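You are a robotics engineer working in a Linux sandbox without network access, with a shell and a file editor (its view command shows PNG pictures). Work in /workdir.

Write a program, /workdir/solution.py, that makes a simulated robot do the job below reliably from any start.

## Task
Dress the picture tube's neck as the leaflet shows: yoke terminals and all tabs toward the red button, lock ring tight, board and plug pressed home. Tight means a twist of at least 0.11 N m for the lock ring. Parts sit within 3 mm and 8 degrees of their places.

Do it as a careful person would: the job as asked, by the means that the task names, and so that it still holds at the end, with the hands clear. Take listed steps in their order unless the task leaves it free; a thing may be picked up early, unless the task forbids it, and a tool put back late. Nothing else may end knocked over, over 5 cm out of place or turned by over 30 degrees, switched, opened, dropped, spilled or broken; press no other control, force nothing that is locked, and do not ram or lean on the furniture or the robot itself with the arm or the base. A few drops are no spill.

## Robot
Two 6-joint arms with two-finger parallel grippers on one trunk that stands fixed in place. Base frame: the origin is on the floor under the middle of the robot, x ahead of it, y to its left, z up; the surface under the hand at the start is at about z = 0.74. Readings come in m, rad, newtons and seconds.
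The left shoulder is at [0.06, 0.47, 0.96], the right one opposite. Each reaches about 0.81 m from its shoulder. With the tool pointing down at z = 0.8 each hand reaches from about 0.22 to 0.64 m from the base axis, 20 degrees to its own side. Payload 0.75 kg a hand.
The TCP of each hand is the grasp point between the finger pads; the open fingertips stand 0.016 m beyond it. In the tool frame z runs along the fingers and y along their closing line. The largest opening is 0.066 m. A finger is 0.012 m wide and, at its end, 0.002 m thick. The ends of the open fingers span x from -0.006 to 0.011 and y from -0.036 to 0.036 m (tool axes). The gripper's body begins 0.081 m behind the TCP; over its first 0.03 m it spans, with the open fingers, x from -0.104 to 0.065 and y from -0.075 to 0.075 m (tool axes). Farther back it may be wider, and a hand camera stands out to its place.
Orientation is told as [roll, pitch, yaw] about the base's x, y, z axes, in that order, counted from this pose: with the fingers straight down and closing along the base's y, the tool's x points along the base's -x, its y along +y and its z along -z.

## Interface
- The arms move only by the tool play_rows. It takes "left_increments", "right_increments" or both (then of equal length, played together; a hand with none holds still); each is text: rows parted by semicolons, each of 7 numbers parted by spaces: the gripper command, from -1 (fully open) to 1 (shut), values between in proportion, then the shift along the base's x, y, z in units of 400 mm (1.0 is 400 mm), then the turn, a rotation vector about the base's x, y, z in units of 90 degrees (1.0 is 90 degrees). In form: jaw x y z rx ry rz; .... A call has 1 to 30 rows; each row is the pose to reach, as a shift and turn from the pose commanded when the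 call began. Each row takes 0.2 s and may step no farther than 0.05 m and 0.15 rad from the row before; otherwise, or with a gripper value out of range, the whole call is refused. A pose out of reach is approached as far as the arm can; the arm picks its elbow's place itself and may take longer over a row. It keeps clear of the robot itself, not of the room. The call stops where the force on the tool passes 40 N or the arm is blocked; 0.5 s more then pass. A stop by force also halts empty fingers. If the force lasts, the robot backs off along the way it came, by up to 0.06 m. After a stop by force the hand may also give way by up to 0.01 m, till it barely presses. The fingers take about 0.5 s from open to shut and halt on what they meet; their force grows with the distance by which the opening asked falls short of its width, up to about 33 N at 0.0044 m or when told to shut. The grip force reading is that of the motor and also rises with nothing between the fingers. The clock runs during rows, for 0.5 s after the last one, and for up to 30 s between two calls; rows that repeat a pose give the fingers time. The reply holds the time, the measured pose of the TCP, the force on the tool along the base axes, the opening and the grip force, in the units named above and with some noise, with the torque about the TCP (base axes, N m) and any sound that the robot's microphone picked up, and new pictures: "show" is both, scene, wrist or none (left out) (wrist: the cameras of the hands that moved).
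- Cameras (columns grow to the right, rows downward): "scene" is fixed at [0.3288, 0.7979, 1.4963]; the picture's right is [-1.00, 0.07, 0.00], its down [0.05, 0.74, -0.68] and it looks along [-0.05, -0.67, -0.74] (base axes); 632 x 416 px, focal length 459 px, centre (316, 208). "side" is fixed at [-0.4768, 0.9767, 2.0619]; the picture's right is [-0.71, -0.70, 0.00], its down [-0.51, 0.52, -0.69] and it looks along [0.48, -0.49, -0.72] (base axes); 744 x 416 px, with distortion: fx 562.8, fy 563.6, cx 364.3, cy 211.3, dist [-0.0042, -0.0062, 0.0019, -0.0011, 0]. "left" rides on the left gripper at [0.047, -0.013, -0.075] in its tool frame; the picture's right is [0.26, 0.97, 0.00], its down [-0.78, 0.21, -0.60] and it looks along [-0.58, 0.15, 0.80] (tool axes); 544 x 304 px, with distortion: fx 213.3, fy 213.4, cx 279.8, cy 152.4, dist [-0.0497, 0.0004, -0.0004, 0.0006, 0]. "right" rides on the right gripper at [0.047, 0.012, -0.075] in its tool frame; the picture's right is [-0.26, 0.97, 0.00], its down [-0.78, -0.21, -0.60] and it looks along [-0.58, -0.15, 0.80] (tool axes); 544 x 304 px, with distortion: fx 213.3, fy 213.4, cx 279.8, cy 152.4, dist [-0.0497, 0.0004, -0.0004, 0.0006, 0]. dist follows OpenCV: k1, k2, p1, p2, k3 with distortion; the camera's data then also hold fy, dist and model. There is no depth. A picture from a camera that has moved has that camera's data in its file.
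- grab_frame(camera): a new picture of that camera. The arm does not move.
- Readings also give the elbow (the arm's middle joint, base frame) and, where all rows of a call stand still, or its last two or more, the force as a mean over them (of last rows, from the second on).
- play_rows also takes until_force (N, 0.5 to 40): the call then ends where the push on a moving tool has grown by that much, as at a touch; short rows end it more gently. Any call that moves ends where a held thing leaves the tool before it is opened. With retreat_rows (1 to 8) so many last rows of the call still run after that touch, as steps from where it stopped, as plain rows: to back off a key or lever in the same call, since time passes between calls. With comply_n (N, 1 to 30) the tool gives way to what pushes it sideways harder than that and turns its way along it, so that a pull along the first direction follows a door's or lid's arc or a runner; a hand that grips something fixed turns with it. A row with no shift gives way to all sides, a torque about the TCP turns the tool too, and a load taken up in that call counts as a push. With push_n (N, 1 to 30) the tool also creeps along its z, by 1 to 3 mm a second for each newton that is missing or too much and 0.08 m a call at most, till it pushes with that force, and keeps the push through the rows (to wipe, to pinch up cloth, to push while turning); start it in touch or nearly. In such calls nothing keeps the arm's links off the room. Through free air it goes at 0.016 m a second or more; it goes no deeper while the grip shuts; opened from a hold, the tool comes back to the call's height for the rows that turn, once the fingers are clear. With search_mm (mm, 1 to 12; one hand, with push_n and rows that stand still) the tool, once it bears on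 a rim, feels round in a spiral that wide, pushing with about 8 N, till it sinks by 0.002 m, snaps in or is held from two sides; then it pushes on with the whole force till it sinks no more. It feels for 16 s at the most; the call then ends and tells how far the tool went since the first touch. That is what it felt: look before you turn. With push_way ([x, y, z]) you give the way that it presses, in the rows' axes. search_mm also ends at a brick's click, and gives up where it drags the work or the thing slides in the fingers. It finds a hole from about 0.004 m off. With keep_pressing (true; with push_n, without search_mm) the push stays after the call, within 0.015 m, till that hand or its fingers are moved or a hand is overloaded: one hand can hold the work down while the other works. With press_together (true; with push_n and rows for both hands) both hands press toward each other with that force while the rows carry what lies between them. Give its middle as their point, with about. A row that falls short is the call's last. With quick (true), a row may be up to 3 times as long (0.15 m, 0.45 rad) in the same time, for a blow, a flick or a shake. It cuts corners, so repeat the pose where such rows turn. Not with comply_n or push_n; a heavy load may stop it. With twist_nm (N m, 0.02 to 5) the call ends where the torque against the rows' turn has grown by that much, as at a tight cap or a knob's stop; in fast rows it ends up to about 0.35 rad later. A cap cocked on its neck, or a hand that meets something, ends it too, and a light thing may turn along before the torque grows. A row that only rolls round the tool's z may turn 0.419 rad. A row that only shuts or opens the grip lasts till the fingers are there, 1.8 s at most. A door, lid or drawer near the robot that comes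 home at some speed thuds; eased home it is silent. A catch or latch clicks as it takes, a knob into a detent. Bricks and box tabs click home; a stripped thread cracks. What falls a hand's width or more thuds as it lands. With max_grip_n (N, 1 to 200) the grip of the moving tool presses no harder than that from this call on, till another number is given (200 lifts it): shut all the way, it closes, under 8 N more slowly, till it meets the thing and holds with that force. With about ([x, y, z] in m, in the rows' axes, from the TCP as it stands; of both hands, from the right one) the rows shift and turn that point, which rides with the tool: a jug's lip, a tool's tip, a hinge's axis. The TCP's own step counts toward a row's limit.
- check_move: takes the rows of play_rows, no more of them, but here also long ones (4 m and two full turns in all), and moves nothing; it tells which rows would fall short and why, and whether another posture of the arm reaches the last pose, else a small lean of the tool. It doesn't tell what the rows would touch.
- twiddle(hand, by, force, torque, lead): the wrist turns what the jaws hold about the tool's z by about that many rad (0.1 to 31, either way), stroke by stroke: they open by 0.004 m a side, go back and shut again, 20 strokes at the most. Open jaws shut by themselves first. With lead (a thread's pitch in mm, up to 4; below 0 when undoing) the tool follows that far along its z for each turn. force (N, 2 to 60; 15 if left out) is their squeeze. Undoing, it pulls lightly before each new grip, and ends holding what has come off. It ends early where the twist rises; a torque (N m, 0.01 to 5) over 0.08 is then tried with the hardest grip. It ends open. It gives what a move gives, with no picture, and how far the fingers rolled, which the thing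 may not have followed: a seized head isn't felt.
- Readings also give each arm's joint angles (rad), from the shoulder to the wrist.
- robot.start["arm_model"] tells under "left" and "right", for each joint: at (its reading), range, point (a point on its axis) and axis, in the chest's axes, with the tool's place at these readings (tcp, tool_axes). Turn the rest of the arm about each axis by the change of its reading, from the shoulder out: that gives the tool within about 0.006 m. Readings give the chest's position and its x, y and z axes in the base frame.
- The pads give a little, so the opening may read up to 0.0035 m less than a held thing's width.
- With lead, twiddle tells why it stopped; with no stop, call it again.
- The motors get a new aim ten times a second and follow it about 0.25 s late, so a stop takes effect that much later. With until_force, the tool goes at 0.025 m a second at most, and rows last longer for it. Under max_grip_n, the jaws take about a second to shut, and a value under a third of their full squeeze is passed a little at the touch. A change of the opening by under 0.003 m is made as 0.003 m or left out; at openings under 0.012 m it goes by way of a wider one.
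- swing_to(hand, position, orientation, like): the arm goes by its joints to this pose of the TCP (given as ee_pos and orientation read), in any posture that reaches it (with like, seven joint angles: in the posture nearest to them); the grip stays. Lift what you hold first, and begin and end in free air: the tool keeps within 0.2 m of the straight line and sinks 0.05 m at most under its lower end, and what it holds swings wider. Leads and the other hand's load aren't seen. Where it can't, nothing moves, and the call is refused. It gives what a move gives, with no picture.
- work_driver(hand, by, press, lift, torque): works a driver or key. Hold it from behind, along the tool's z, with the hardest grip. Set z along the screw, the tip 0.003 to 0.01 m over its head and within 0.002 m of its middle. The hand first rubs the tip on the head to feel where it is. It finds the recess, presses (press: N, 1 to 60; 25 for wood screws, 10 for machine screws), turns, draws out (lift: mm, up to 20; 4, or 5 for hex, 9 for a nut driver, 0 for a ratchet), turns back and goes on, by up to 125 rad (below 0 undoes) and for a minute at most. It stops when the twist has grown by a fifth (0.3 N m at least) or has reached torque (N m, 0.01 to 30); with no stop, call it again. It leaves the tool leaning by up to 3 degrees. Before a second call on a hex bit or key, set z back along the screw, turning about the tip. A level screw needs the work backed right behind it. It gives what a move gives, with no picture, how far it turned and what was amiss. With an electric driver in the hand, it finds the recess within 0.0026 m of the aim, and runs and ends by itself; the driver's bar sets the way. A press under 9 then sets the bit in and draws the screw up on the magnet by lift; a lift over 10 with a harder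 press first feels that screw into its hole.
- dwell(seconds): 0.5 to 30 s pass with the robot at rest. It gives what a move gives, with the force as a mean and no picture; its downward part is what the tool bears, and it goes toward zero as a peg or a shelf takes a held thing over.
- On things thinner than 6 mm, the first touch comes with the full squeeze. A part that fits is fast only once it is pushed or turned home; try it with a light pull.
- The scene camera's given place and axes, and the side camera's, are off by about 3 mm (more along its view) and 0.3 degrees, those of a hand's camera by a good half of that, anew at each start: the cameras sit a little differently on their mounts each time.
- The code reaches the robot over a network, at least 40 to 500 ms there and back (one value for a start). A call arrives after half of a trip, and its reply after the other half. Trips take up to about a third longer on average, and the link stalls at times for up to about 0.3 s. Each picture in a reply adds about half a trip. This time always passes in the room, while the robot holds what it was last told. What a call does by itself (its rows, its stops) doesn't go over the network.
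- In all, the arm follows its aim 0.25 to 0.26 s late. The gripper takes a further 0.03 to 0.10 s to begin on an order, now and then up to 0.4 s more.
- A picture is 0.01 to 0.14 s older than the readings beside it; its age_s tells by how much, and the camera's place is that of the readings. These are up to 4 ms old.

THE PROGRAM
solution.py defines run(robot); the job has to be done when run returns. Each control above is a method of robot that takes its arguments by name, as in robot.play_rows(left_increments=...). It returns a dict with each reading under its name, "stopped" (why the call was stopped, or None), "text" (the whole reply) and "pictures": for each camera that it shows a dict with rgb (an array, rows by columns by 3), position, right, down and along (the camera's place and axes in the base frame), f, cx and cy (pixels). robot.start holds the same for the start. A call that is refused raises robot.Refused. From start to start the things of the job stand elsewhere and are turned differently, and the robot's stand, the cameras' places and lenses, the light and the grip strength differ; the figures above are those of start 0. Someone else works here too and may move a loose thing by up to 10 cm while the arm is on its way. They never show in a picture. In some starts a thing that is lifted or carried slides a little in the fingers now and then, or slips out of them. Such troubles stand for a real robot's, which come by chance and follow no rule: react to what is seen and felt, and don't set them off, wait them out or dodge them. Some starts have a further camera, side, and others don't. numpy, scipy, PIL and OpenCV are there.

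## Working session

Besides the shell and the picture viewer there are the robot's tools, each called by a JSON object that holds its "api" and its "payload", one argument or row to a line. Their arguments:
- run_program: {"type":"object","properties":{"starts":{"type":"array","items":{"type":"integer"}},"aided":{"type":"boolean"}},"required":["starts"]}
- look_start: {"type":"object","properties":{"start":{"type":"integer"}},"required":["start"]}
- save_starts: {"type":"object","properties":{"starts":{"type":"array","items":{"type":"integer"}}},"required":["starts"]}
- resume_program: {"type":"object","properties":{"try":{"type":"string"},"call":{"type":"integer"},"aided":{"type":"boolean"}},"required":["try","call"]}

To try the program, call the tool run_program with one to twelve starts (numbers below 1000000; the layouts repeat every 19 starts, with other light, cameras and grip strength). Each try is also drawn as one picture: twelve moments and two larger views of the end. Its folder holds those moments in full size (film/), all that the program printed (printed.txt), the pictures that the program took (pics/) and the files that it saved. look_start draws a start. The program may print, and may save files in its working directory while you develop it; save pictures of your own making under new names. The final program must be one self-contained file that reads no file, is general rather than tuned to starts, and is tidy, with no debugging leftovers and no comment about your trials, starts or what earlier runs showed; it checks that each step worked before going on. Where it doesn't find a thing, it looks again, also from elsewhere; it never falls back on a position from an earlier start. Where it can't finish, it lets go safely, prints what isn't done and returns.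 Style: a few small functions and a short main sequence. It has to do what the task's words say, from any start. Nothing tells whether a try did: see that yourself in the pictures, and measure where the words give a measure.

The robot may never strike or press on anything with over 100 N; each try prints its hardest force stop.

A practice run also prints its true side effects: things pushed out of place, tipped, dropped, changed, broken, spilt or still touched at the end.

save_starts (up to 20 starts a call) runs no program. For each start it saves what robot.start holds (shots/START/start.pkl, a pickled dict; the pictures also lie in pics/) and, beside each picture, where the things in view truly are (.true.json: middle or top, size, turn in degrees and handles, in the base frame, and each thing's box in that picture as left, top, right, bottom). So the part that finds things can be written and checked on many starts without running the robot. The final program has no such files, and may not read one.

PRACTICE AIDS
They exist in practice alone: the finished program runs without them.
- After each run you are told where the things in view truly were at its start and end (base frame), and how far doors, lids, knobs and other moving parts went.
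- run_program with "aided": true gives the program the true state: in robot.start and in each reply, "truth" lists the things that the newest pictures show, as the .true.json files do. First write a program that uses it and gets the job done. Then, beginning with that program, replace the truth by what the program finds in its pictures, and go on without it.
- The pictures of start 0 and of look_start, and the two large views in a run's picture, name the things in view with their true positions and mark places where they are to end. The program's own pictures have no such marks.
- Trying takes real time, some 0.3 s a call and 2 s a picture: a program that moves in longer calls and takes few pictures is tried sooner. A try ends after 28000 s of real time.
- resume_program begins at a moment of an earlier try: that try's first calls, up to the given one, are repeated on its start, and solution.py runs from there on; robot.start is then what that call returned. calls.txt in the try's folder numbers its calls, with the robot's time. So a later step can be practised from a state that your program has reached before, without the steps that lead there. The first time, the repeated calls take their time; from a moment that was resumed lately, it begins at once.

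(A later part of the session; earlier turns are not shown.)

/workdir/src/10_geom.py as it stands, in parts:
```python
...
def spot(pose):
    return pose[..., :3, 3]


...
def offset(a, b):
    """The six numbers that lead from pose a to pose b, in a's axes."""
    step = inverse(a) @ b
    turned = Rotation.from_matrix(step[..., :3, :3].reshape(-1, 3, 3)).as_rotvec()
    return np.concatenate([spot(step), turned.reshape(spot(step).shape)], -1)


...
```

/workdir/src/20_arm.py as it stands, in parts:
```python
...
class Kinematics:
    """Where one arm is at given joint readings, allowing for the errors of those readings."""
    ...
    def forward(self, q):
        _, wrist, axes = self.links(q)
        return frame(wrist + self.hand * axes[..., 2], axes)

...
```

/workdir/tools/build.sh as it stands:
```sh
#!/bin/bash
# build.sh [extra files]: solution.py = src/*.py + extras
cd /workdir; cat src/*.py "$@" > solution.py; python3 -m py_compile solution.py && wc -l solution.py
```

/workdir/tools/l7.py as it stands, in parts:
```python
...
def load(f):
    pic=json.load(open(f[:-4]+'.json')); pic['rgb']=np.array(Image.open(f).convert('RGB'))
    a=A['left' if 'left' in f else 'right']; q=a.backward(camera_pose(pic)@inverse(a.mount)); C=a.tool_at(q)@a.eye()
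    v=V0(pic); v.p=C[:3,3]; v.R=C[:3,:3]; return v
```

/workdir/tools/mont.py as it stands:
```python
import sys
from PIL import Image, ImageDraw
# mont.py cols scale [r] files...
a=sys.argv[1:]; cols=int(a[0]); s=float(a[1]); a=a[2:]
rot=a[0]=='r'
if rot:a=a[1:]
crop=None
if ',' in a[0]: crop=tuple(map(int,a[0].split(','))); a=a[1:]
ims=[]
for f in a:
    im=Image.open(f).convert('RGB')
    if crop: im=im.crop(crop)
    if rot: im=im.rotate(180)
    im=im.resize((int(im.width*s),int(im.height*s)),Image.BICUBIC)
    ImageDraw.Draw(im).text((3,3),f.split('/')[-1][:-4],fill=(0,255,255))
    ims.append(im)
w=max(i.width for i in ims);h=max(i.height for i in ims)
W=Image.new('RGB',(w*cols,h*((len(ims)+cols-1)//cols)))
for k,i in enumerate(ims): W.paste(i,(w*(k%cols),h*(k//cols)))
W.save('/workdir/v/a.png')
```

{"api": "run_program", "payload": {
  "starts": [8,1,3]
}}

```text
start 8: the program ran to its end; ended at 139 s after 61 calls; force stops 0; side effects: none; picture: runs/010_start8/film.png
truly, at the start (base frame, m): rubber cushion middle [0.285, 0.16, 0.759], turned -90.0 degrees; deflection yoke middle [0.384, 0.19, 0.791], turned -45.0 degrees; magnet ring middle [0.365, -0.31, 0.758], turned -90.0 degrees; magnet ring middle [0.29, 0.24, 0.758], turned 90.0 degrees; spacer ring middle [0.37, 0.315, 0.757], turned -90.0 degrees; magnet ring middle [0.28, -0.235, 0.758], turned -90.0 degrees; magnet ring middle [0.28, 0.315, 0.758], turned -90.0 degrees; spacer ring middle [0.285, -0.16, 0.757], turned -90.0 degrees; magnet ring middle [0.29, -0.31, 0.758], turned 90.0 degrees; magnet ring middle [0.365, -0.235, 0.758], turned -90.0 degrees; lock ring middle [0.37, -0.16, 0.754], turned -90.0 degrees; neck board middle [0.455, -0.18, 0.76],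 turned -90.0 degrees; spark gap plug middle [0.404, -0.335, 0.754], turned 92.0 degrees; picture tube middle [0.375, 0.0, 0.841], turned -90.0 degrees; tube job board middle [0.44, 0.0, 0.752], turned -90.0 degrees; tube leaflet middle [0.601, 0.0, 0.881], turned -90.0 degrees
truly, at the end (base frame, m): rubber cushion middle [0.285, 0.16, 0.759], turned -90.0 degrees; deflection yoke middle [0.384, 0.19, 0.791], turned -45.0 degrees; magnet ring middle [0.365, -0.31, 0.758], turned -90.0 degrees; magnet ring middle [0.29, 0.24, 0.758], turned 90.0 degrees; spacer ring middle [0.37, 0.315, 0.757], turned -90.0 degrees; magnet ring middle [0.28, -0.235, 0.758], turned -90.0 degrees; magnet ring middle [0.28, 0.315, 0.758], turned -90.0 degrees; spacer ring middle [0.285, -0.16, 0.757], turned -90.0 degrees; magnet ring middle [0.29, -0.31, 0.758], turned 90.0 degrees; magnet ring middle [0.365, -0.235, 0.758], turned -90.0 degrees; lock ring middle [0.37, -0.16, 0.754], turned -90.0 degrees; neck board middle [0.455, -0.18, 0.76], turned -90.0 degrees; spark gap plug middle [0.404, -0.335, 0.754], turned 92.0 degrees; picture tube middle [0.375, 0.0, 0.841], turned -90.0 degrees; tube job board middle [0.44, 0.0, 0.752], turned -90.0 degrees; tube leaflet middle [0.601, 0.0, 0.881], turned -90.0 degrees
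clock: 1.4
left_ee_pos: [0.3819, 0.1688, 0.9816]
left_orientation: [0.014, 0.014, -0.004]
left_force: [1.9, -1.4, 2.1]
left_ft_torque: [0.03, 0.12, -0.01]
left_gripper_width: 0.0661
left_gripper_force: 0.0
left_joint angles: [0.752, 0.311, 0.0, 1.415, 0.0, 1.436, 0.749]
left_elbow: [0.1679, 0.3689, 1.227]
right_ee_pos: [0.3501, -0.1023, 0.9158]
right_orientation: [-0.017, -0.272, 0.29]
right_force: [4.7, 7.9, -1.6]
right_ft_torque: [-0.02, 0.06, -0.1]
right_gripper_width: 0.0661
right_gripper_force: 0.0
right_joint angles: [0.983, 0.323, 0.0, 1.649, -0.223, 0.981, 0.801]
right_elbow: [0.144, -0.3441, 1.2257]
chest position: [-0.0001, -0.0, 0.9601]
chest axes: [[1.0, 0.0, 0.0], [0.0, 1.0, 0.0], [0.0, 0.0, 1.0]]
ff 7.890441656112671 mean [ 0.22  0.08  0.65 -2.95 -1.68  1.6 ] std [1.53 1.52 2.18 2.88 3.64 4.38] j-pic [0.49 0.62 0.66 0.63 0.66 0.54] e-j [0.5  0.86 1.23 0.93 1.44 1.19]
d1 7.864762544631958 mean [-0.92 -2.26 -1.08 -1.91 -0.25  0.77] std [1.97 2.77 3.43 1.93 2.08 1.35] j-pic [0.4  0.67 0.96 0.46 0.59 0.72] e-j [0.41 0.88 0.82 0.78 1.36 0.8 ]
d2 11.401082515716553 mean [ 0.34  0.15 -0.39 -2.53  1.86  2.67] std [1.22 1.83 1.41 1.36 2.34 1.39] j-pic [0.88 0.7  0.76 0.6  0.65 0.87] e-j [0.59 0.9  1.05 0.96 1.   1.1 ]
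d3 12.277245283126831 mean [-0.23 -0.76 -0.1  -2.28 -0.52  1.61] std [1.67 3.25 2.26 1.94 2.53 1.19] j-pic [0.34 0.62 0.54 0.52 0.45 0.68] e-j [0.58 0.6  0.98 0.87 0.81 1.39]
d4 10.990510702133179 mean [-0.3   0.33 -1.4  -2.5   1.46  2.48] std [0.39 1.05 1.83 2.12 2.15 2.18] j-pic [0.58 0.62 0.8  0.62 0.76 0.63] e-j [0.63 0.53 1.21 1.02 1.47 1.15]

start 1: the program ran to its end; ended at 146 s after 61 calls; force stops 0; side effects: none; picture: runs/010_start1/film.png
truly, at the start (base frame, m): rubber cushion middle [0.335, 0.26, 0.759], turned -90.0 degrees; deflection yoke middle [0.478, 0.297, 0.791], turned -19.0 degrees; magnet ring middle [0.415, -0.21, 0.758], turned -90.0 degrees; magnet ring middle [0.34, 0.34, 0.758], turned 90.0 degrees; spacer ring middle [0.42, 0.415, 0.757], turned -90.0 degrees; magnet ring middle [0.33, -0.135, 0.758], turned -90.0 degrees; magnet ring middle [0.33, 0.415, 0.758], turned -90.0 degrees; spacer ring middle [0.335, -0.06, 0.757], turned -90.0 degrees; magnet ring middle [0.34, -0.21, 0.758], turned 90.0 degrees; magnet ring middle [0.415, -0.135, 0.758], turned -90.0 degrees; lock ring middle [0.42, -0.06, 0.754], turned -90.0 degrees; neck board middle [0.492, -0.087, 0.76], turned -45.0 degrees; spark gap plug middle [0.456, -0.162, 0.754], turned 141.0 degrees; picture tube middle [0.425, 0.1, 0.841], turned -90.0 degrees; tube job board middle [0.49, 0.1, 0.752], turned -90.0 degrees; tube leaflet middle [0.651, 0.1, 0.881], turned -90.0 degrees
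truly, at the end (base frame, m): rubber cushion middle [0.335, 0.26, 0.759], turned -90.0 degrees; deflection yoke middle [0.478, 0.297, 0.791], turned -19.0 degrees; magnet ring middle [0.415, -0.21, 0.758], turned -90.0 degrees; magnet ring middle [0.34, 0.34, 0.758], turned 90.0 degrees; spacer ring middle [0.42, 0.415, 0.757], turned -90.0 degrees; magnet ring middle [0.33, -0.135, 0.758], turned -90.0 degrees; magnet ring middle [0.33, 0.415, 0.758], turned -90.0 degrees; spacer ring middle [0.335, -0.06, 0.757], turned -90.0 degrees; magnet ring middle [0.34, -0.21, 0.758], turned 90.0 degrees; magnet ring middle [0.415, -0.135, 0.758], turned -90.0 degrees; lock ring middle [0.42, -0.06, 0.754], turned -90.0 degrees; neck board middle [0.492, -0.087, 0.76], turned -45.0 degrees; spark gap plug middle [0.456, -0.162, 0.754], turned 141.0 degrees; picture tube middle [0.425, 0.1, 0.841], turned -90.0 degrees; tube job board middle [0.49, 0.1, 0.752], turned -90.0 degrees; tube leaflet middle [0.651, 0.1, 0.881], turned -90.0 degrees
clock: 1.7
left_ee_pos: [0.3978, 0.3052, 1.04]
left_orientation: [0.01, 0.019, -0.002]
left_force: [-1.4, 0.3, -1.4]
left_ft_torque: [-0.02, -0.09, 0.05]
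left_gripper_width: 0.066
left_gripper_force: 0.1
left_joint angles: [0.454, 0.07, 0.0, 1.552, 0.0, 1.541, 0.452]
left_elbow: [0.1319, 0.4349, 1.255]
right_ee_pos: [0.347, -0.1001, 0.9161]
right_orientation: [-0.016, -0.271, 0.298]
right_force: [5.6, 9.3, -0.1]
right_ft_torque: [0.04, 0.09, -0.12]
right_gripper_width: 0.066
right_gripper_force: 0.1
right_joint angles: [0.988, 0.321, 0.0, 1.651, -0.22, 0.979, 0.796]
right_elbow: [0.1431, -0.3442, 1.226]
chest position: [-0.0, -0.0002, 0.9601]
chest axes: [[1.0, 0.0, 0.0], [0.0, 1.0, 0.0], [0.0, 0.0, 1.0]]
ff 7.963789463043213 mean [ 0.64  0.73  1.25 -3.07 -2.6   1.6 ] std [1.17 1.83 3.38 2.24 3.18 2.97] j-pic [0.34 0.69 0.87 0.6  0.59 0.4 ] e-j [0.45 0.78 0.84 1.05 0.95 1.11]
d1 8.014708042144775 mean [-0.35 -0.48 -2.26 -2.2   0.07  1.51] std [1.73 2.57 3.33 1.06 3.01 2.48] j-pic [0.62 0.59 0.79 0.67 0.46 0.59] e-j [0.67 0.63 1.02 1.06 1.56 0.75]
d2 10.87828516960144 mean [ 1.68  0.73 -0.7  -2.66  1.01  3.59] std [1.96 1.77 2.62 1.91 3.24 2.45] j-pic [0.51 0.73 0.97 0.5  0.59 0.6 ] e-j [0.53 0.57 0.8  0.91 0.95 1.68]
d3 11.738070487976074 mean [ 0.75  0.9  -1.5  -3.55  0.7   3.02] std [1.52 3.03 2.78 1.86 2.44 2.26] j-pic [0.53 0.67 0.68 0.57 0.65 0.62] e-j [0.63 0.7  1.   0.67 0.82 1.21]
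d4 10.713229894638062 mean [ 0.11  1.68 -0.64 -3.01 -0.89  3.49] std [1.3  2.46 3.2  1.29 2.29 1.83] j-pic [0.57 0.4  0.94 0.57 0.7  0.58] e-j [0.63 0.62 1.07 1.09 1.1  1.07]

start 3: the program ran to its end; ended at 146 s after 61 calls; force stops 0; side effects: none; picture: runs/010_start3/film.png
truly, at the start (base frame, m): rubber cushion middle [0.285, 0.16, 0.759], turned -90.0 degrees; deflection yoke middle [0.41, 0.233, 0.791], turned -5.0 degrees; magnet ring middle [0.365, -0.31, 0.758], turned -90.0 degrees; magnet ring middle [0.29, 0.24, 0.758], turned 90.0 degrees; spacer ring middle [0.37, 0.315, 0.757], turned -90.0 degrees; magnet ring middle [0.28, -0.235, 0.758], turned -90.0 degrees; magnet ring middle [0.28, 0.315, 0.758], turned -90.0 degrees; spacer ring middle [0.285, -0.16, 0.757], turned -90.0 degrees; magnet ring middle [0.29, -0.31, 0.758], turned 90.0 degrees; magnet ring middle [0.365, -0.235, 0.758], turned -90.0 degrees; lock ring middle [0.253, -0.091, 0.754], turned -146.0 degrees; neck board middle [0.428, -0.135, 0.76], turned -94.0 degrees; spark gap plug middle [0.356, -0.357, 0.754], turned 158.0 degrees; picture tube middle [0.375, 0.0, 0.841], turned -90.0 degrees; tube job board middle [0.44, 0.0, 0.752], turned -90.0 degrees; tube leaflet middle [0.601, 0.0, 0.881], turned -90.0 degrees
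truly, at the end (base frame, m): rubber cushion middle [0.285, 0.16, 0.759], turned -90.0 degrees; deflection yoke middle [0.41, 0.233, 0.791], turned -5.0 degrees; magnet ring middle [0.365, -0.31, 0.758], turned -90.0 degrees; magnet ring middle [0.29, 0.24, 0.758], turned 90.0 degrees; spacer ring middle [0.37, 0.315, 0.757], turned -90.0 degrees; magnet ring middle [0.28, -0.235, 0.758], turned -90.0 degrees; magnet ring middle [0.28, 0.315, 0.758], turned -90.0 degrees; spacer ring middle [0.285, -0.16, 0.757], turned -90.0 degrees; magnet ring middle [0.29, -0.31, 0.758], turned 90.0 degrees; magnet ring middle [0.365, -0.235, 0.758], turned -90.0 degrees; lock ring middle [0.253, -0.091, 0.754], turned -146.0 degrees; neck board middle [0.428, -0.135, 0.76], turned -94.0 degrees; spark gap plug middle [0.356, -0.357, 0.754], turned 158.0 degrees; picture tube middle [0.375, 0.0, 0.841], turned -90.0 degrees; tube job board middle [0.44, 0.0, 0.752], turned -90.0 degrees; tube leaflet middle [0.601, 0.0, 0.881], turned -90.0 degrees
clock: 1.4
left_ee_pos: [0.3619, 0.2083, 1.0315]
left_orientation: [0.016, 0.017, -0.005]
left_force: [-1.4, 1.6, -1.4]
left_ft_torque: [-0.03, -0.04, -0.01]
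left_gripper_width: 0.0659
left_gripper_force: 0.0
left_joint angles: [0.714, 0.154, 0.0, 1.471, 0.0, 1.541, 0.709]
left_elbow: [0.1389, 0.4008, 1.2469]
right_ee_pos: [0.3497, -0.1019, 0.9255]
right_orientation: [-0.007, -0.284, 0.299]
right_force: [1.8, 0.7, 2.7]
right_ft_torque: [-0.03, 0.06, 0.05]
right_gripper_width: 0.0659
right_gripper_force: 0.0
right_joint angles: [0.983, 0.302, 0.0, 1.649, -0.22, 0.983, 0.787]
right_elbow: [0.1409, -0.349, 1.2288]
chest position: [0.0001, 0.0001, 0.9599]
chest axes: [[1.0, 0.0, 0.0], [0.0, 1.0, 0.0], [0.0, 0.0, 1.0]]
ff 7.993655681610107 mean [ 0.33 -1.01  1.28 -0.76 -3.12 -0.18] std [1.8  1.82 1.89 1.9  2.42 2.74] j-pic [0.63 0.89 0.73 0.69 0.72 0.75] e-j [0.68 0.94 1.26 1.27 1.46 1.1 ]
d1 8.02186107635498 mean [ 0.67 -2.89 -0.44 -2.55  1.39  0.43] std [2.64 3.5  3.11 1.88 2.49 2.44] j-pic [0.57 0.64 1.   0.6  0.59 0.73] e-j [0.6  1.   1.16 0.75 1.38 1.05]
d2 11.272132635116577 mean [-1.24 -2.28  1.12 -2.7   1.05 -0.16] std [1.26 1.52 2.07 1.92 2.49 1.96] j-pic [0.52 0.61 0.43 0.37 0.58 0.51] e-j [0.72 0.65 0.38 0.92 0.8  1.24]
d3 11.917543888092041 mean [-0.93 -0.92 -0.63 -2.38  0.56 -0.54] std [1.68 2.59 1.86 1.38 3.19 2.18] j-pic [0.61 0.64 1.   0.54 0.84 0.74] e-j [0.37 0.39 1.06 0.97 1.39 1.1 ]
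d4 10.979700565338135 mean [-0.33 -1.01  2.85 -2.53 -2.1   1.14] std [1.57 2.18 3.08 1.86 2.62 2.33] j-pic [0.47 0.47 0.66 0.4  0.69 0.86] e-j [0.68 0.63 0.79 0.97 1.25 1.27]
```

```bash
cd /workdir; for d in runs/010*; do tail -5 $d/printed.txt; done; head -24 runs/010_start8/printed.txt
```

```text
ff 7.963789463043213 mean [ 0.64  0.73  1.25 -3.07 -2.6   1.6 ] std [1.17 1.83 3.38 2.24 3.18 2.97] j-pic [0.34 0.69 0.87 0.6  0.59 0.4 ] e-j [0.45 0.78 0.84 1.05 0.95 1.11]
d1 8.014708042144775 mean [-0.35 -0.48 -2.26 -2.2   0.07  1.51] std [1.73 2.57 3.33 1.06 3.01 2.48] j-pic [0.62 0.59 0.79 0.67 0.46 0.59] e-j [0.67 0.63 1.02 1.06 1.56 0.75]
d2 10.87828516960144 mean [ 1.68  0.73 -0.7  -2.66  1.01  3.59] std [1.96 1.77 2.62 1.91 3.24 2.45] j-pic [0.51 0.73 0.97 0.5  0.59 0.6 ] e-j [0.53 0.57 0.8  0.91 0.95 1.68]
d3 11.738070487976074 mean [ 0.75  0.9  -1.5  -3.55  0.7   3.02] std [1.52 3.03 2.78 1.86 2.44 2.26] j-pic [0.53 0.67 0.68 0.57 0.65 0.62] e-j [0.63 0.7  1.   0.67 0.82 1.21]
d4 10.713229894638062 mean [ 0.11  1.68 -0.64 -3.01 -0.89  3.49] std [1.3  2.46 3.2  1.29 2.29 1.83] j-pic [0.57 0.4  0.94 0.57 0.7  0.58] e-j [0.63 0.62 1.07 1.09 1.1  1.07]
ff 7.993655681610107 mean [ 0.33 -1.01  1.28 -0.76 -3.12 -0.18] std [1.8  1.82 1.89 1.9  2.42 2.74] j-pic [0.63 0.89 0.73 0.69 0.72 0.75] e-j [0.68 0.94 1.26 1.27 1.46 1.1 ]
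d1 8.02186107635498 mean [ 0.67 -2.89 -0.44 -2.55  1.39  0.43] std [2.64 3.5  3.11 1.88 2.49 2.44] j-pic [0.57 0.64 1.   0.6  0.59 0.73] e-j [0.6  1.   1.16 0.75 1.38 1.05]
d2 11.272132635116577 mean [-1.24 -2.28  1.12 -2.7   1.05 -0.16] std [1.26 1.52 2.07 1.92 2.49 1.96] j-pic [0.52 0.61 0.43 0.37 0.58 0.51] e-j [0.72 0.65 0.38 0.92 0.8  1.24]
d3 11.917543888092041 mean [-0.93 -0.92 -0.63 -2.38  0.56 -0.54] std [1.68 2.59 1.86 1.38 3.19 2.18] j-pic [0.61 0.64 1.   0.54 0.84 0.74] e-j [0.37 0.39 1.06 0.97 1.39 1.1 ]
d4 10.979700565338135 mean [-0.33 -1.01  2.85 -2.53 -2.1   1.14] std [1.57 2.18 3.08 1.86 2.62 2.33] j-pic [0.47 0.47 0.66 0.4  0.69 0.86] e-j [0.68 0.63 0.79 0.97 1.25 1.27]
ff 7.890441656112671 mean [ 0.22  0.08  0.65 -2.95 -1.68  1.6 ] std [1.53 1.52 2.18 2.88 3.64 4.38] j-pic [0.49 0.62 0.66 0.63 0.66 0.54] e-j [0.5  0.86 1.23 0.93 1.44 1.19]
d1 7.864762544631958 mean [-0.92 -2.26 -1.08 -1.91 -0.25  0.77] std [1.97 2.77 3.43 1.93 2.08 1.35] j-pic [0.4  0.67 0.96 0.46 0.59 0.72] e-j [0.41 0.88 0.82 0.78 1.36 0.8 ]
d2 11.401082515716553 mean [ 0.34  0.15 -0.39 -2.53  1.86  2.67] std [1.22 1.83 1.41 1.36 2.34 1.39] j-pic [0.88 0.7  0.76 0.6  0.65 0.87] e-j [0.59 0.9  1.05 0.96 1.   1.1 ]
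d3 12.277245283126831 mean [-0.23 -0.76 -0.1  -2.28 -0.52  1.61] std [1.67 3.25 2.26 1.94 2.53 1.19] j-pic [0.34 0.62 0.54 0.52 0.45 0.68] e-j [0.58 0.6  0.98 0.87 0.81 1.39]
d4 10.990510702133179 mean [-0.3   0.33 -1.4  -2.5   1.46  2.48] std [0.39 1.05 1.83 2.12 2.15 2.18] j-pic [0.58 0.62 0.8  0.62 0.76 0.63] e-j [0.63 0.53 1.21 1.02 1.47 1.15]
clock: 1.4
left_ee_pos: [0.3819, 0.1688, 0.9816]
left_orientation: [0.014, 0.014, -0.004]
left_force: [1.9, -1.4, 2.1]
left_ft_torque: [0.03, 0.12, -0.01]
left_gripper_width: 0.0661
left_gripper_force: 0.0
left_joint angles: [0.752, 0.311, 0.0, 1.415, 0.0, 1.436, 0.749]
left_elbow: [0.1679, 0.3689, 1.227]
right_ee_pos: [0.3501, -0.1023, 0.9158]
right_orientation: [-0.017, -0.272, 0.29]
right_force: [4.7, 7.9, -1.6]
right_ft_torque: [-0.02, 0.06, -0.1]
right_gripper_width: 0.0661
right_gripper_force: 0.0
right_joint angles: [0.983, 0.323, 0.0, 1.649, -0.223, 0.981, 0.801]
right_elbow: [0.144, -0.3441, 1.2257]
chest position: [-0.0001, -0.0, 0.9601]
chest axes: [[1.0, 0.0, 0.0], [0.0, 1.0, 0.0], [0.0, 0.0, 1.0]]
ff 7.890441656112671 mean [ 0.22  0.08  0.65 -2.95 -1.68  1.6 ] std [1.53 1.52 2.18 2.88 3.64 4.38] j-pic [0.49 0.62 0.66 0.63 0.66 0.54] e-j [0.5  0.86 1.23 0.93 1.44 1.19]
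d1 7.864762544631958 mean [-0.92 -2.26 -1.08 -1.91 -0.25  0.77] std [1.97 2.77 3.43 1.93 2.08 1.35] j-pic [0.4  0.67 0.96 0.46 0.59 0.72] e-j [0.41 0.88 0.82 0.78 1.36 0.8 ]
d2 11.401082515716553 mean [ 0.34  0.15 -0.39 -2.53  1.86  2.67] std [1.22 1.83 1.41 1.36 2.34 1.39] j-pic [0.88 0.7  0.76 0.6  0.65 0.87] e-j [0.59 0.9  1.05 0.96 1.   1.1 ]
d3 12.277245283126831 mean [-0.23 -0.76 -0.1  -2.28 -0.52  1.61] std [1.67 3.25 2.26 1.94 2.53 1.19] j-pic [0.34 0.62 0.54 0.52 0.45 0.68] e-j [0.58 0.6  0.98 0.87 0.81 1.39]
d4 10.990510702133179 mean [-0.3   0.33 -1.4  -2.5   1.46  2.48] std [0.39 1.05 1.83 2.12 2.15 2.18] j-pic [0.58 0.62 0.8  0.62 0.76 0.63] e-j [0.63 0.53 1.21 1.02 1.47 1.15]
```

```bash
cd /workdir; cat > tools/d1.py <<'EOF'
from lib import *
for s in (8,1,3):
    st=pickle.load(open(f'shots/{s}/start.pkl','rb')); a=Kinematics(st,'right')
    D=pickle.load(open(f'runs/010_start{s}/D.pkl','rb'))
    for n in('ff','d1','d2','d3','d4'):
        t,q,qj,qe=[np.array([d[i] for d in D if d[0]==n]) for i in(1,2,3,4)]
        e=(spot(a.forward(q))-spot(a.forward(t)))*1e3; r=offset(a.forward(t),a.forward(q))[:,3:]*1e3
        print(s,n,'pos mean',e.mean(0),'std',e.std(0),'rot std',r.std(0),'j-pic pos',((spot(a.forward(qj))-spot(a.forward(q)))*1e3).std(0),'e-pic',((spot(a.forward(qe))-spot(a.forward(q)))*1e3).std(0))
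        if s==8 and n in('d2','d4'): print(np.c_[(t-q)*1e3,np.diff(t,axis=0,prepend=t[:1])*1e3,e])
EOF
python3 tools/d1.py
```

```text
8 ff pos mean [-0.37  0.03  0.08] std [0.73 0.71 0.41] rot std [3.25 2.79 3.39] j-pic pos [0.2  0.24 0.35] e-pic [0.13 0.16 0.12]
8 d1 pos mean [-0.85  0.05 -1.48] std [1.26 0.84 1.48] rot std [3.27 4.01 2.48] j-pic pos [0.23 0.24 0.39] e-pic [0.2  0.16 0.17]
8 d2 pos mean [-0.14  0.33 -0.06] std [0.59 0.47 0.77] rot std [1.71 2.24 1.36] j-pic pos [0.24 0.33 0.43] e-pic [0.16 0.16 0.08]
[[ -1.76   0.71   0.53  -3.45   2.16   1.09   0.     0.     0.     0.     0.     0.    -0.88   1.3    0.51]
 [ -0.22   0.98   1.13  -0.81  -1.77   0.77  -5.66   5.63  25.98   0.1   12.02 -20.66  -0.15   0.12   0.73]
 [  1.33  -0.23  -1.67  -2.34   6.53   1.37   1.77  -0.57  -1.01  -5.66   1.57   3.56   0.44   0.52  -0.46]
 [ -1.35   1.89  -2.79  -3.17   0.82   2.19  -2.49  -0.39   9.01   7.05  -1.28  -3.57  -1.31   0.13  -0.1 ]
 [  0.28  -1.09  -1.89  -0.59   5.14   3.85  26.3   14.47  10.55   0.86  13.49  10.03   0.11   0.35  -0.94]
 [  0.01  -2.89   1.46  -3.44   0.37   3.97 -22.87 -14.22 -20.43   2.37 -19.55  -6.28  -0.26   0.62  -0.99]
 [  0.98   3.19   0.08  -1.52   4.4    2.82  -2.45  -2.67   6.26  -3.69   4.49   2.28   0.59   0.7    1.66]
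 [  0.34   0.24  -0.42  -1.11   1.54   2.63  -0.82   7.3   -0.79  -0.82  -4.52  -5.48   0.03   0.16   0.  ]
 [  2.9    1.37  -1.88  -2.96   2.51   5.66  17.73  -4.93  -5.3   26.07 -13.41  -4.86   0.62  -0.59   0.05]
 [  1.62  -2.74   0.9   -2.26  -0.23   3.6  -17.72   2.52   2.26 -26.49  14.42  10.97   0.37  -0.18  -1.08]
 [  0.37   1.96  -1.38  -3.01   1.19   2.96   3.84  -3.19   2.48  -2.04   3.4    1.95  -0.38   0.04   0.41]
 [ -0.39  -1.52   1.21  -5.64  -0.3    1.18  -2.01   8.36  -2.85   5.62   0.83  -2.44  -0.8    0.76  -0.53]]
8 d3 pos mean [-0.48  0.11 -0.49] std [0.91 0.59 1.62] rot std [2.14 2.36 3.07] j-pic pos [0.17 0.22 0.37] e-pic [0.18 0.1  0.14]
8 d4 pos mean [-0.57  0.19 -0.32] std [0.48 0.56 0.6 ] rot std [1.85 2.24 2.65] j-pic pos [0.23 0.19 0.34] e-pic [0.17 0.1  0.07]
[[ -0.44   1.12  -3.92  -2.24   3.06   0.74   0.     0.     0.     0.     0.     0.    -0.85  -0.1   -0.71]
 [ -0.36  -0.07  -1.22  -2.67   3.6    6.83   6.73  -9.3   16.68  22.42 -13.38  -8.82  -0.4    0.64  -0.37]
 [  0.35  -0.9   -2.01   1.22   3.49   3.25   6.49   0.22   2.55 -12.22   4.56  -2.58   0.25  -0.11  -0.89]
 [ -0.37  -0.06  -0.47  -0.53   1.62   3.36  -4.05  -3.8   -1.51  12.55  -1.57  -1.31  -0.15   0.31  -0.13]
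 [ -0.24  -0.7   -0.5   -0.41   5.23   0.38  18.89 -14.69  15.29   1.42 -11.27  -2.96   0.19   0.88  -0.27]
 [  0.26   1.43  -5.6   -3.03   0.41   1.52 -21.21  18.61 -14.41  -4.32   8.76   5.25  -1.21  -1.14  -1.23]
 [ -0.76  -0.6   -2.68  -3.28  -0.77   0.83   5.63  -2.37   0.21   0.54   3.51  -1.78  -1.27  -0.35  -1.29]
 [ -0.32   2.24  -0.49  -3.1    1.05   1.18  -1.99  -4.19   0.68   0.44   0.87  -0.15  -0.52   0.45   0.82]
 [ -0.18   0.     0.74  -6.85  -1.01   2.9    3.92 -11.56  15.9  -24.86 -16.66   4.56  -0.99   0.57  -0.06]
 [ -1.18   2.02  -1.21  -0.7   -1.81   2.79  -0.42  16.92 -18.58  21.28  15.01  -3.59  -0.86  -0.18   0.45]
 [ -0.31  -0.65   1.06  -3.01  -0.56   6.41   0.68   1.03  -3.84  10.36  -0.61  -2.58  -0.43   0.47  -0.09]
 [ -0.03   0.17  -0.46  -5.37   3.21  -0.4   -0.65  -2.02   3.49  -5.42   3.72   5.62  -0.57   0.88  -0.12]]
1 ff pos mean [-0.2  -0.07  0.53] std [0.65 0.77 0.6 ] rot std [3.12 1.94 2.77] j-pic pos [0.17 0.29 0.28] e-pic [0.1  0.14 0.1 ]
1 d1 pos mean [-0.81 -0.29 -1.03] std [0.88 0.88 1.04] rot std [2.52 2.88 2.58] j-pic pos [0.21 0.26 0.21] e-pic [0.12 0.19 0.18]
1 d2 pos mean [ 0.23 -0.26  0.07] std [0.97 0.75 0.85] rot std [2.14 3.07 1.29] j-pic pos [0.28 0.19 0.42] e-pic [0.14 0.14 0.2 ]
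1 d3 pos mean [-0.4  -0.17 -0.16] std [0.79 0.79 1.49] rot std [2.59 3.49 2.1 ] j-pic pos [0.24 0.19 0.32] e-pic [0.13 0.17 0.15]
1 d4 pos mean [-0.54 -0.08  0.44] std [0.74 0.84 0.94] rot std [2.05 2.55 1.49] j-pic pos [0.22 0.24 0.3 ] e-pic [0.16 0.12 0.16]
3 ff pos mean [-0.06 -0.29 -0.21] std [0.67 0.75 0.61] rot std [1.85 1.96 2.69] j-pic pos [0.26 0.24 0.36] e-pic [0.12 0.17 0.16]
3 d1 pos mean [-0.12  0.07 -1.53] std [1.19 1.02 1.59] rot std [1.97 3.57 1.81] j-pic pos [0.32 0.26 0.42] e-pic [0.19 0.11 0.13]
3 d2 pos mean [-0.61  0.97 -0.76] std [0.82 0.57 0.87] rot std [1.99 2.22 1.09] j-pic pos [0.18 0.21 0.25] e-pic [0.13 0.13 0.1 ]
3 d3 pos mean [-0.75  0.38 -0.69] std [0.57 0.7  1.49] rot std [2.59 2.76 1.53] j-pic pos [0.2  0.3  0.27] e-pic [0.19 0.14 0.17]
3 d4 pos mean [-0.21  0.61  0.28] std [0.97 0.71 0.91] rot std [2.04 2.43 2.09] j-pic pos [0.2  0.18 0.29] e-pic [0.13 0.13 0.18]
```

```bash
cd /workdir
ls runs/010_start8 runs/010_start8/pics | head -20; cat runs/010_start8/pics/$(ls runs/010_start8/pics | grep json | sed -n 6p); python3 - <<'EOF'
import json
d=json.load(open('/workdir/shots/8/pics/000_scene.true.json'))
print(d['things'][:3])
EOF
df -h /workdir | tail -1; ls runs/006_start8/pics | head -70 | tr '\n' ' '
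```

```text
runs/010_start8:
D.pkl
calls.txt
film
film.png
pics
printed.txt
solution.py

runs/010_start8/pics:
000_left.json
000_left.png
000_right.json
000_right.png
000_scene.json
000_scene.png
000_side.json
000_side.png
002_right.json
002_right.png
{"position": [0.281, -0.1075, 0.9879], "right": [-0.0537, 0.9956, 0.0772], "down": [0.5995, -0.0296, 0.7999], "along": [0.7986, 0.0892, -0.5952], "f": 213.3, "cx": 279.8, "cy": 152.4, "fy": 213.4, "dist": [-0.0497, 0.0004, -0.0004, 0.0006, 0], "model": "radial", "age_s": 0.094}[{'name': 'rubber cushion', 'centre': [0.285, 0.16, 0.759], 'size': [0.054, 0.054, 0.006], 'yaw': -90.0, 'tilt': 0, 'foot_top_z': [0.756, 0.762], 'box': [234, 283, 268, 312]}, {'name': 'deflection yoke', 'centre': [0.384, 0.19, 0.791], 'size': [0.056, 0.061, 0.086], 'yaw': -45.0, 'tilt': 0, 'foot_top_z': [0.748, 0.834], 'box': [185, 236, 222, 290]}, {'name': 'magnet ring', 'centre': [0.365, -0.31, 0.758], 'size': [0.044, 0.055, 0.004], 'yaw': -90.0, 'tilt': 0, 'foot_top_z': [0.756, 0.76], 'box': [391, 158, 415, 173]}]
/dev/vda        252G  2.2G   79G   3% /
000_left.json 000_left.png 000_right.json 000_right.png 000_scene.json 000_scene.png 000_side.json 000_side.png 006_left.json 006_left.png 010_left.json 010_left.png 013_left.json 013_left.png 017_left.json 017_left.png 020_left.json 020_left.png 024_left.json 024_left.png 027_left.json 027_left.png 031_left.json 031_left.png 034_left.json 034_left.png 038_left.json 038_left.png 042_left.json 042_left.png 045_left.json 045_left.png 049_left.json 049_left.png 052_left.json 052_left.png 056_left.json 056_left.png 061_left.json 061_left.png 065_left.json 065_left.png 068_left.json 068_left.png 072_left.json 072_left.png 075_left.json 075_left.png 079_left.json 079_left.png 083_left.json 083_left.png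 086_left.json 086_left.png 090_left.json 090_left.png 095_left.json 095_left.png 098_left.json 098_left.png 102_left.json 102_left.png 105_left.json 105_left.png 109_left.json 109_left.png 112_left.json 112_left.png 117_right.json 117_right.png 
```

```bash
cd /workdir; python3 tools/mont.py 2 1.4 r $(ls runs/006_start8/pics/*_right.png | sed -n '3p;9p;15p;24p')
```

```text
(no output)
```

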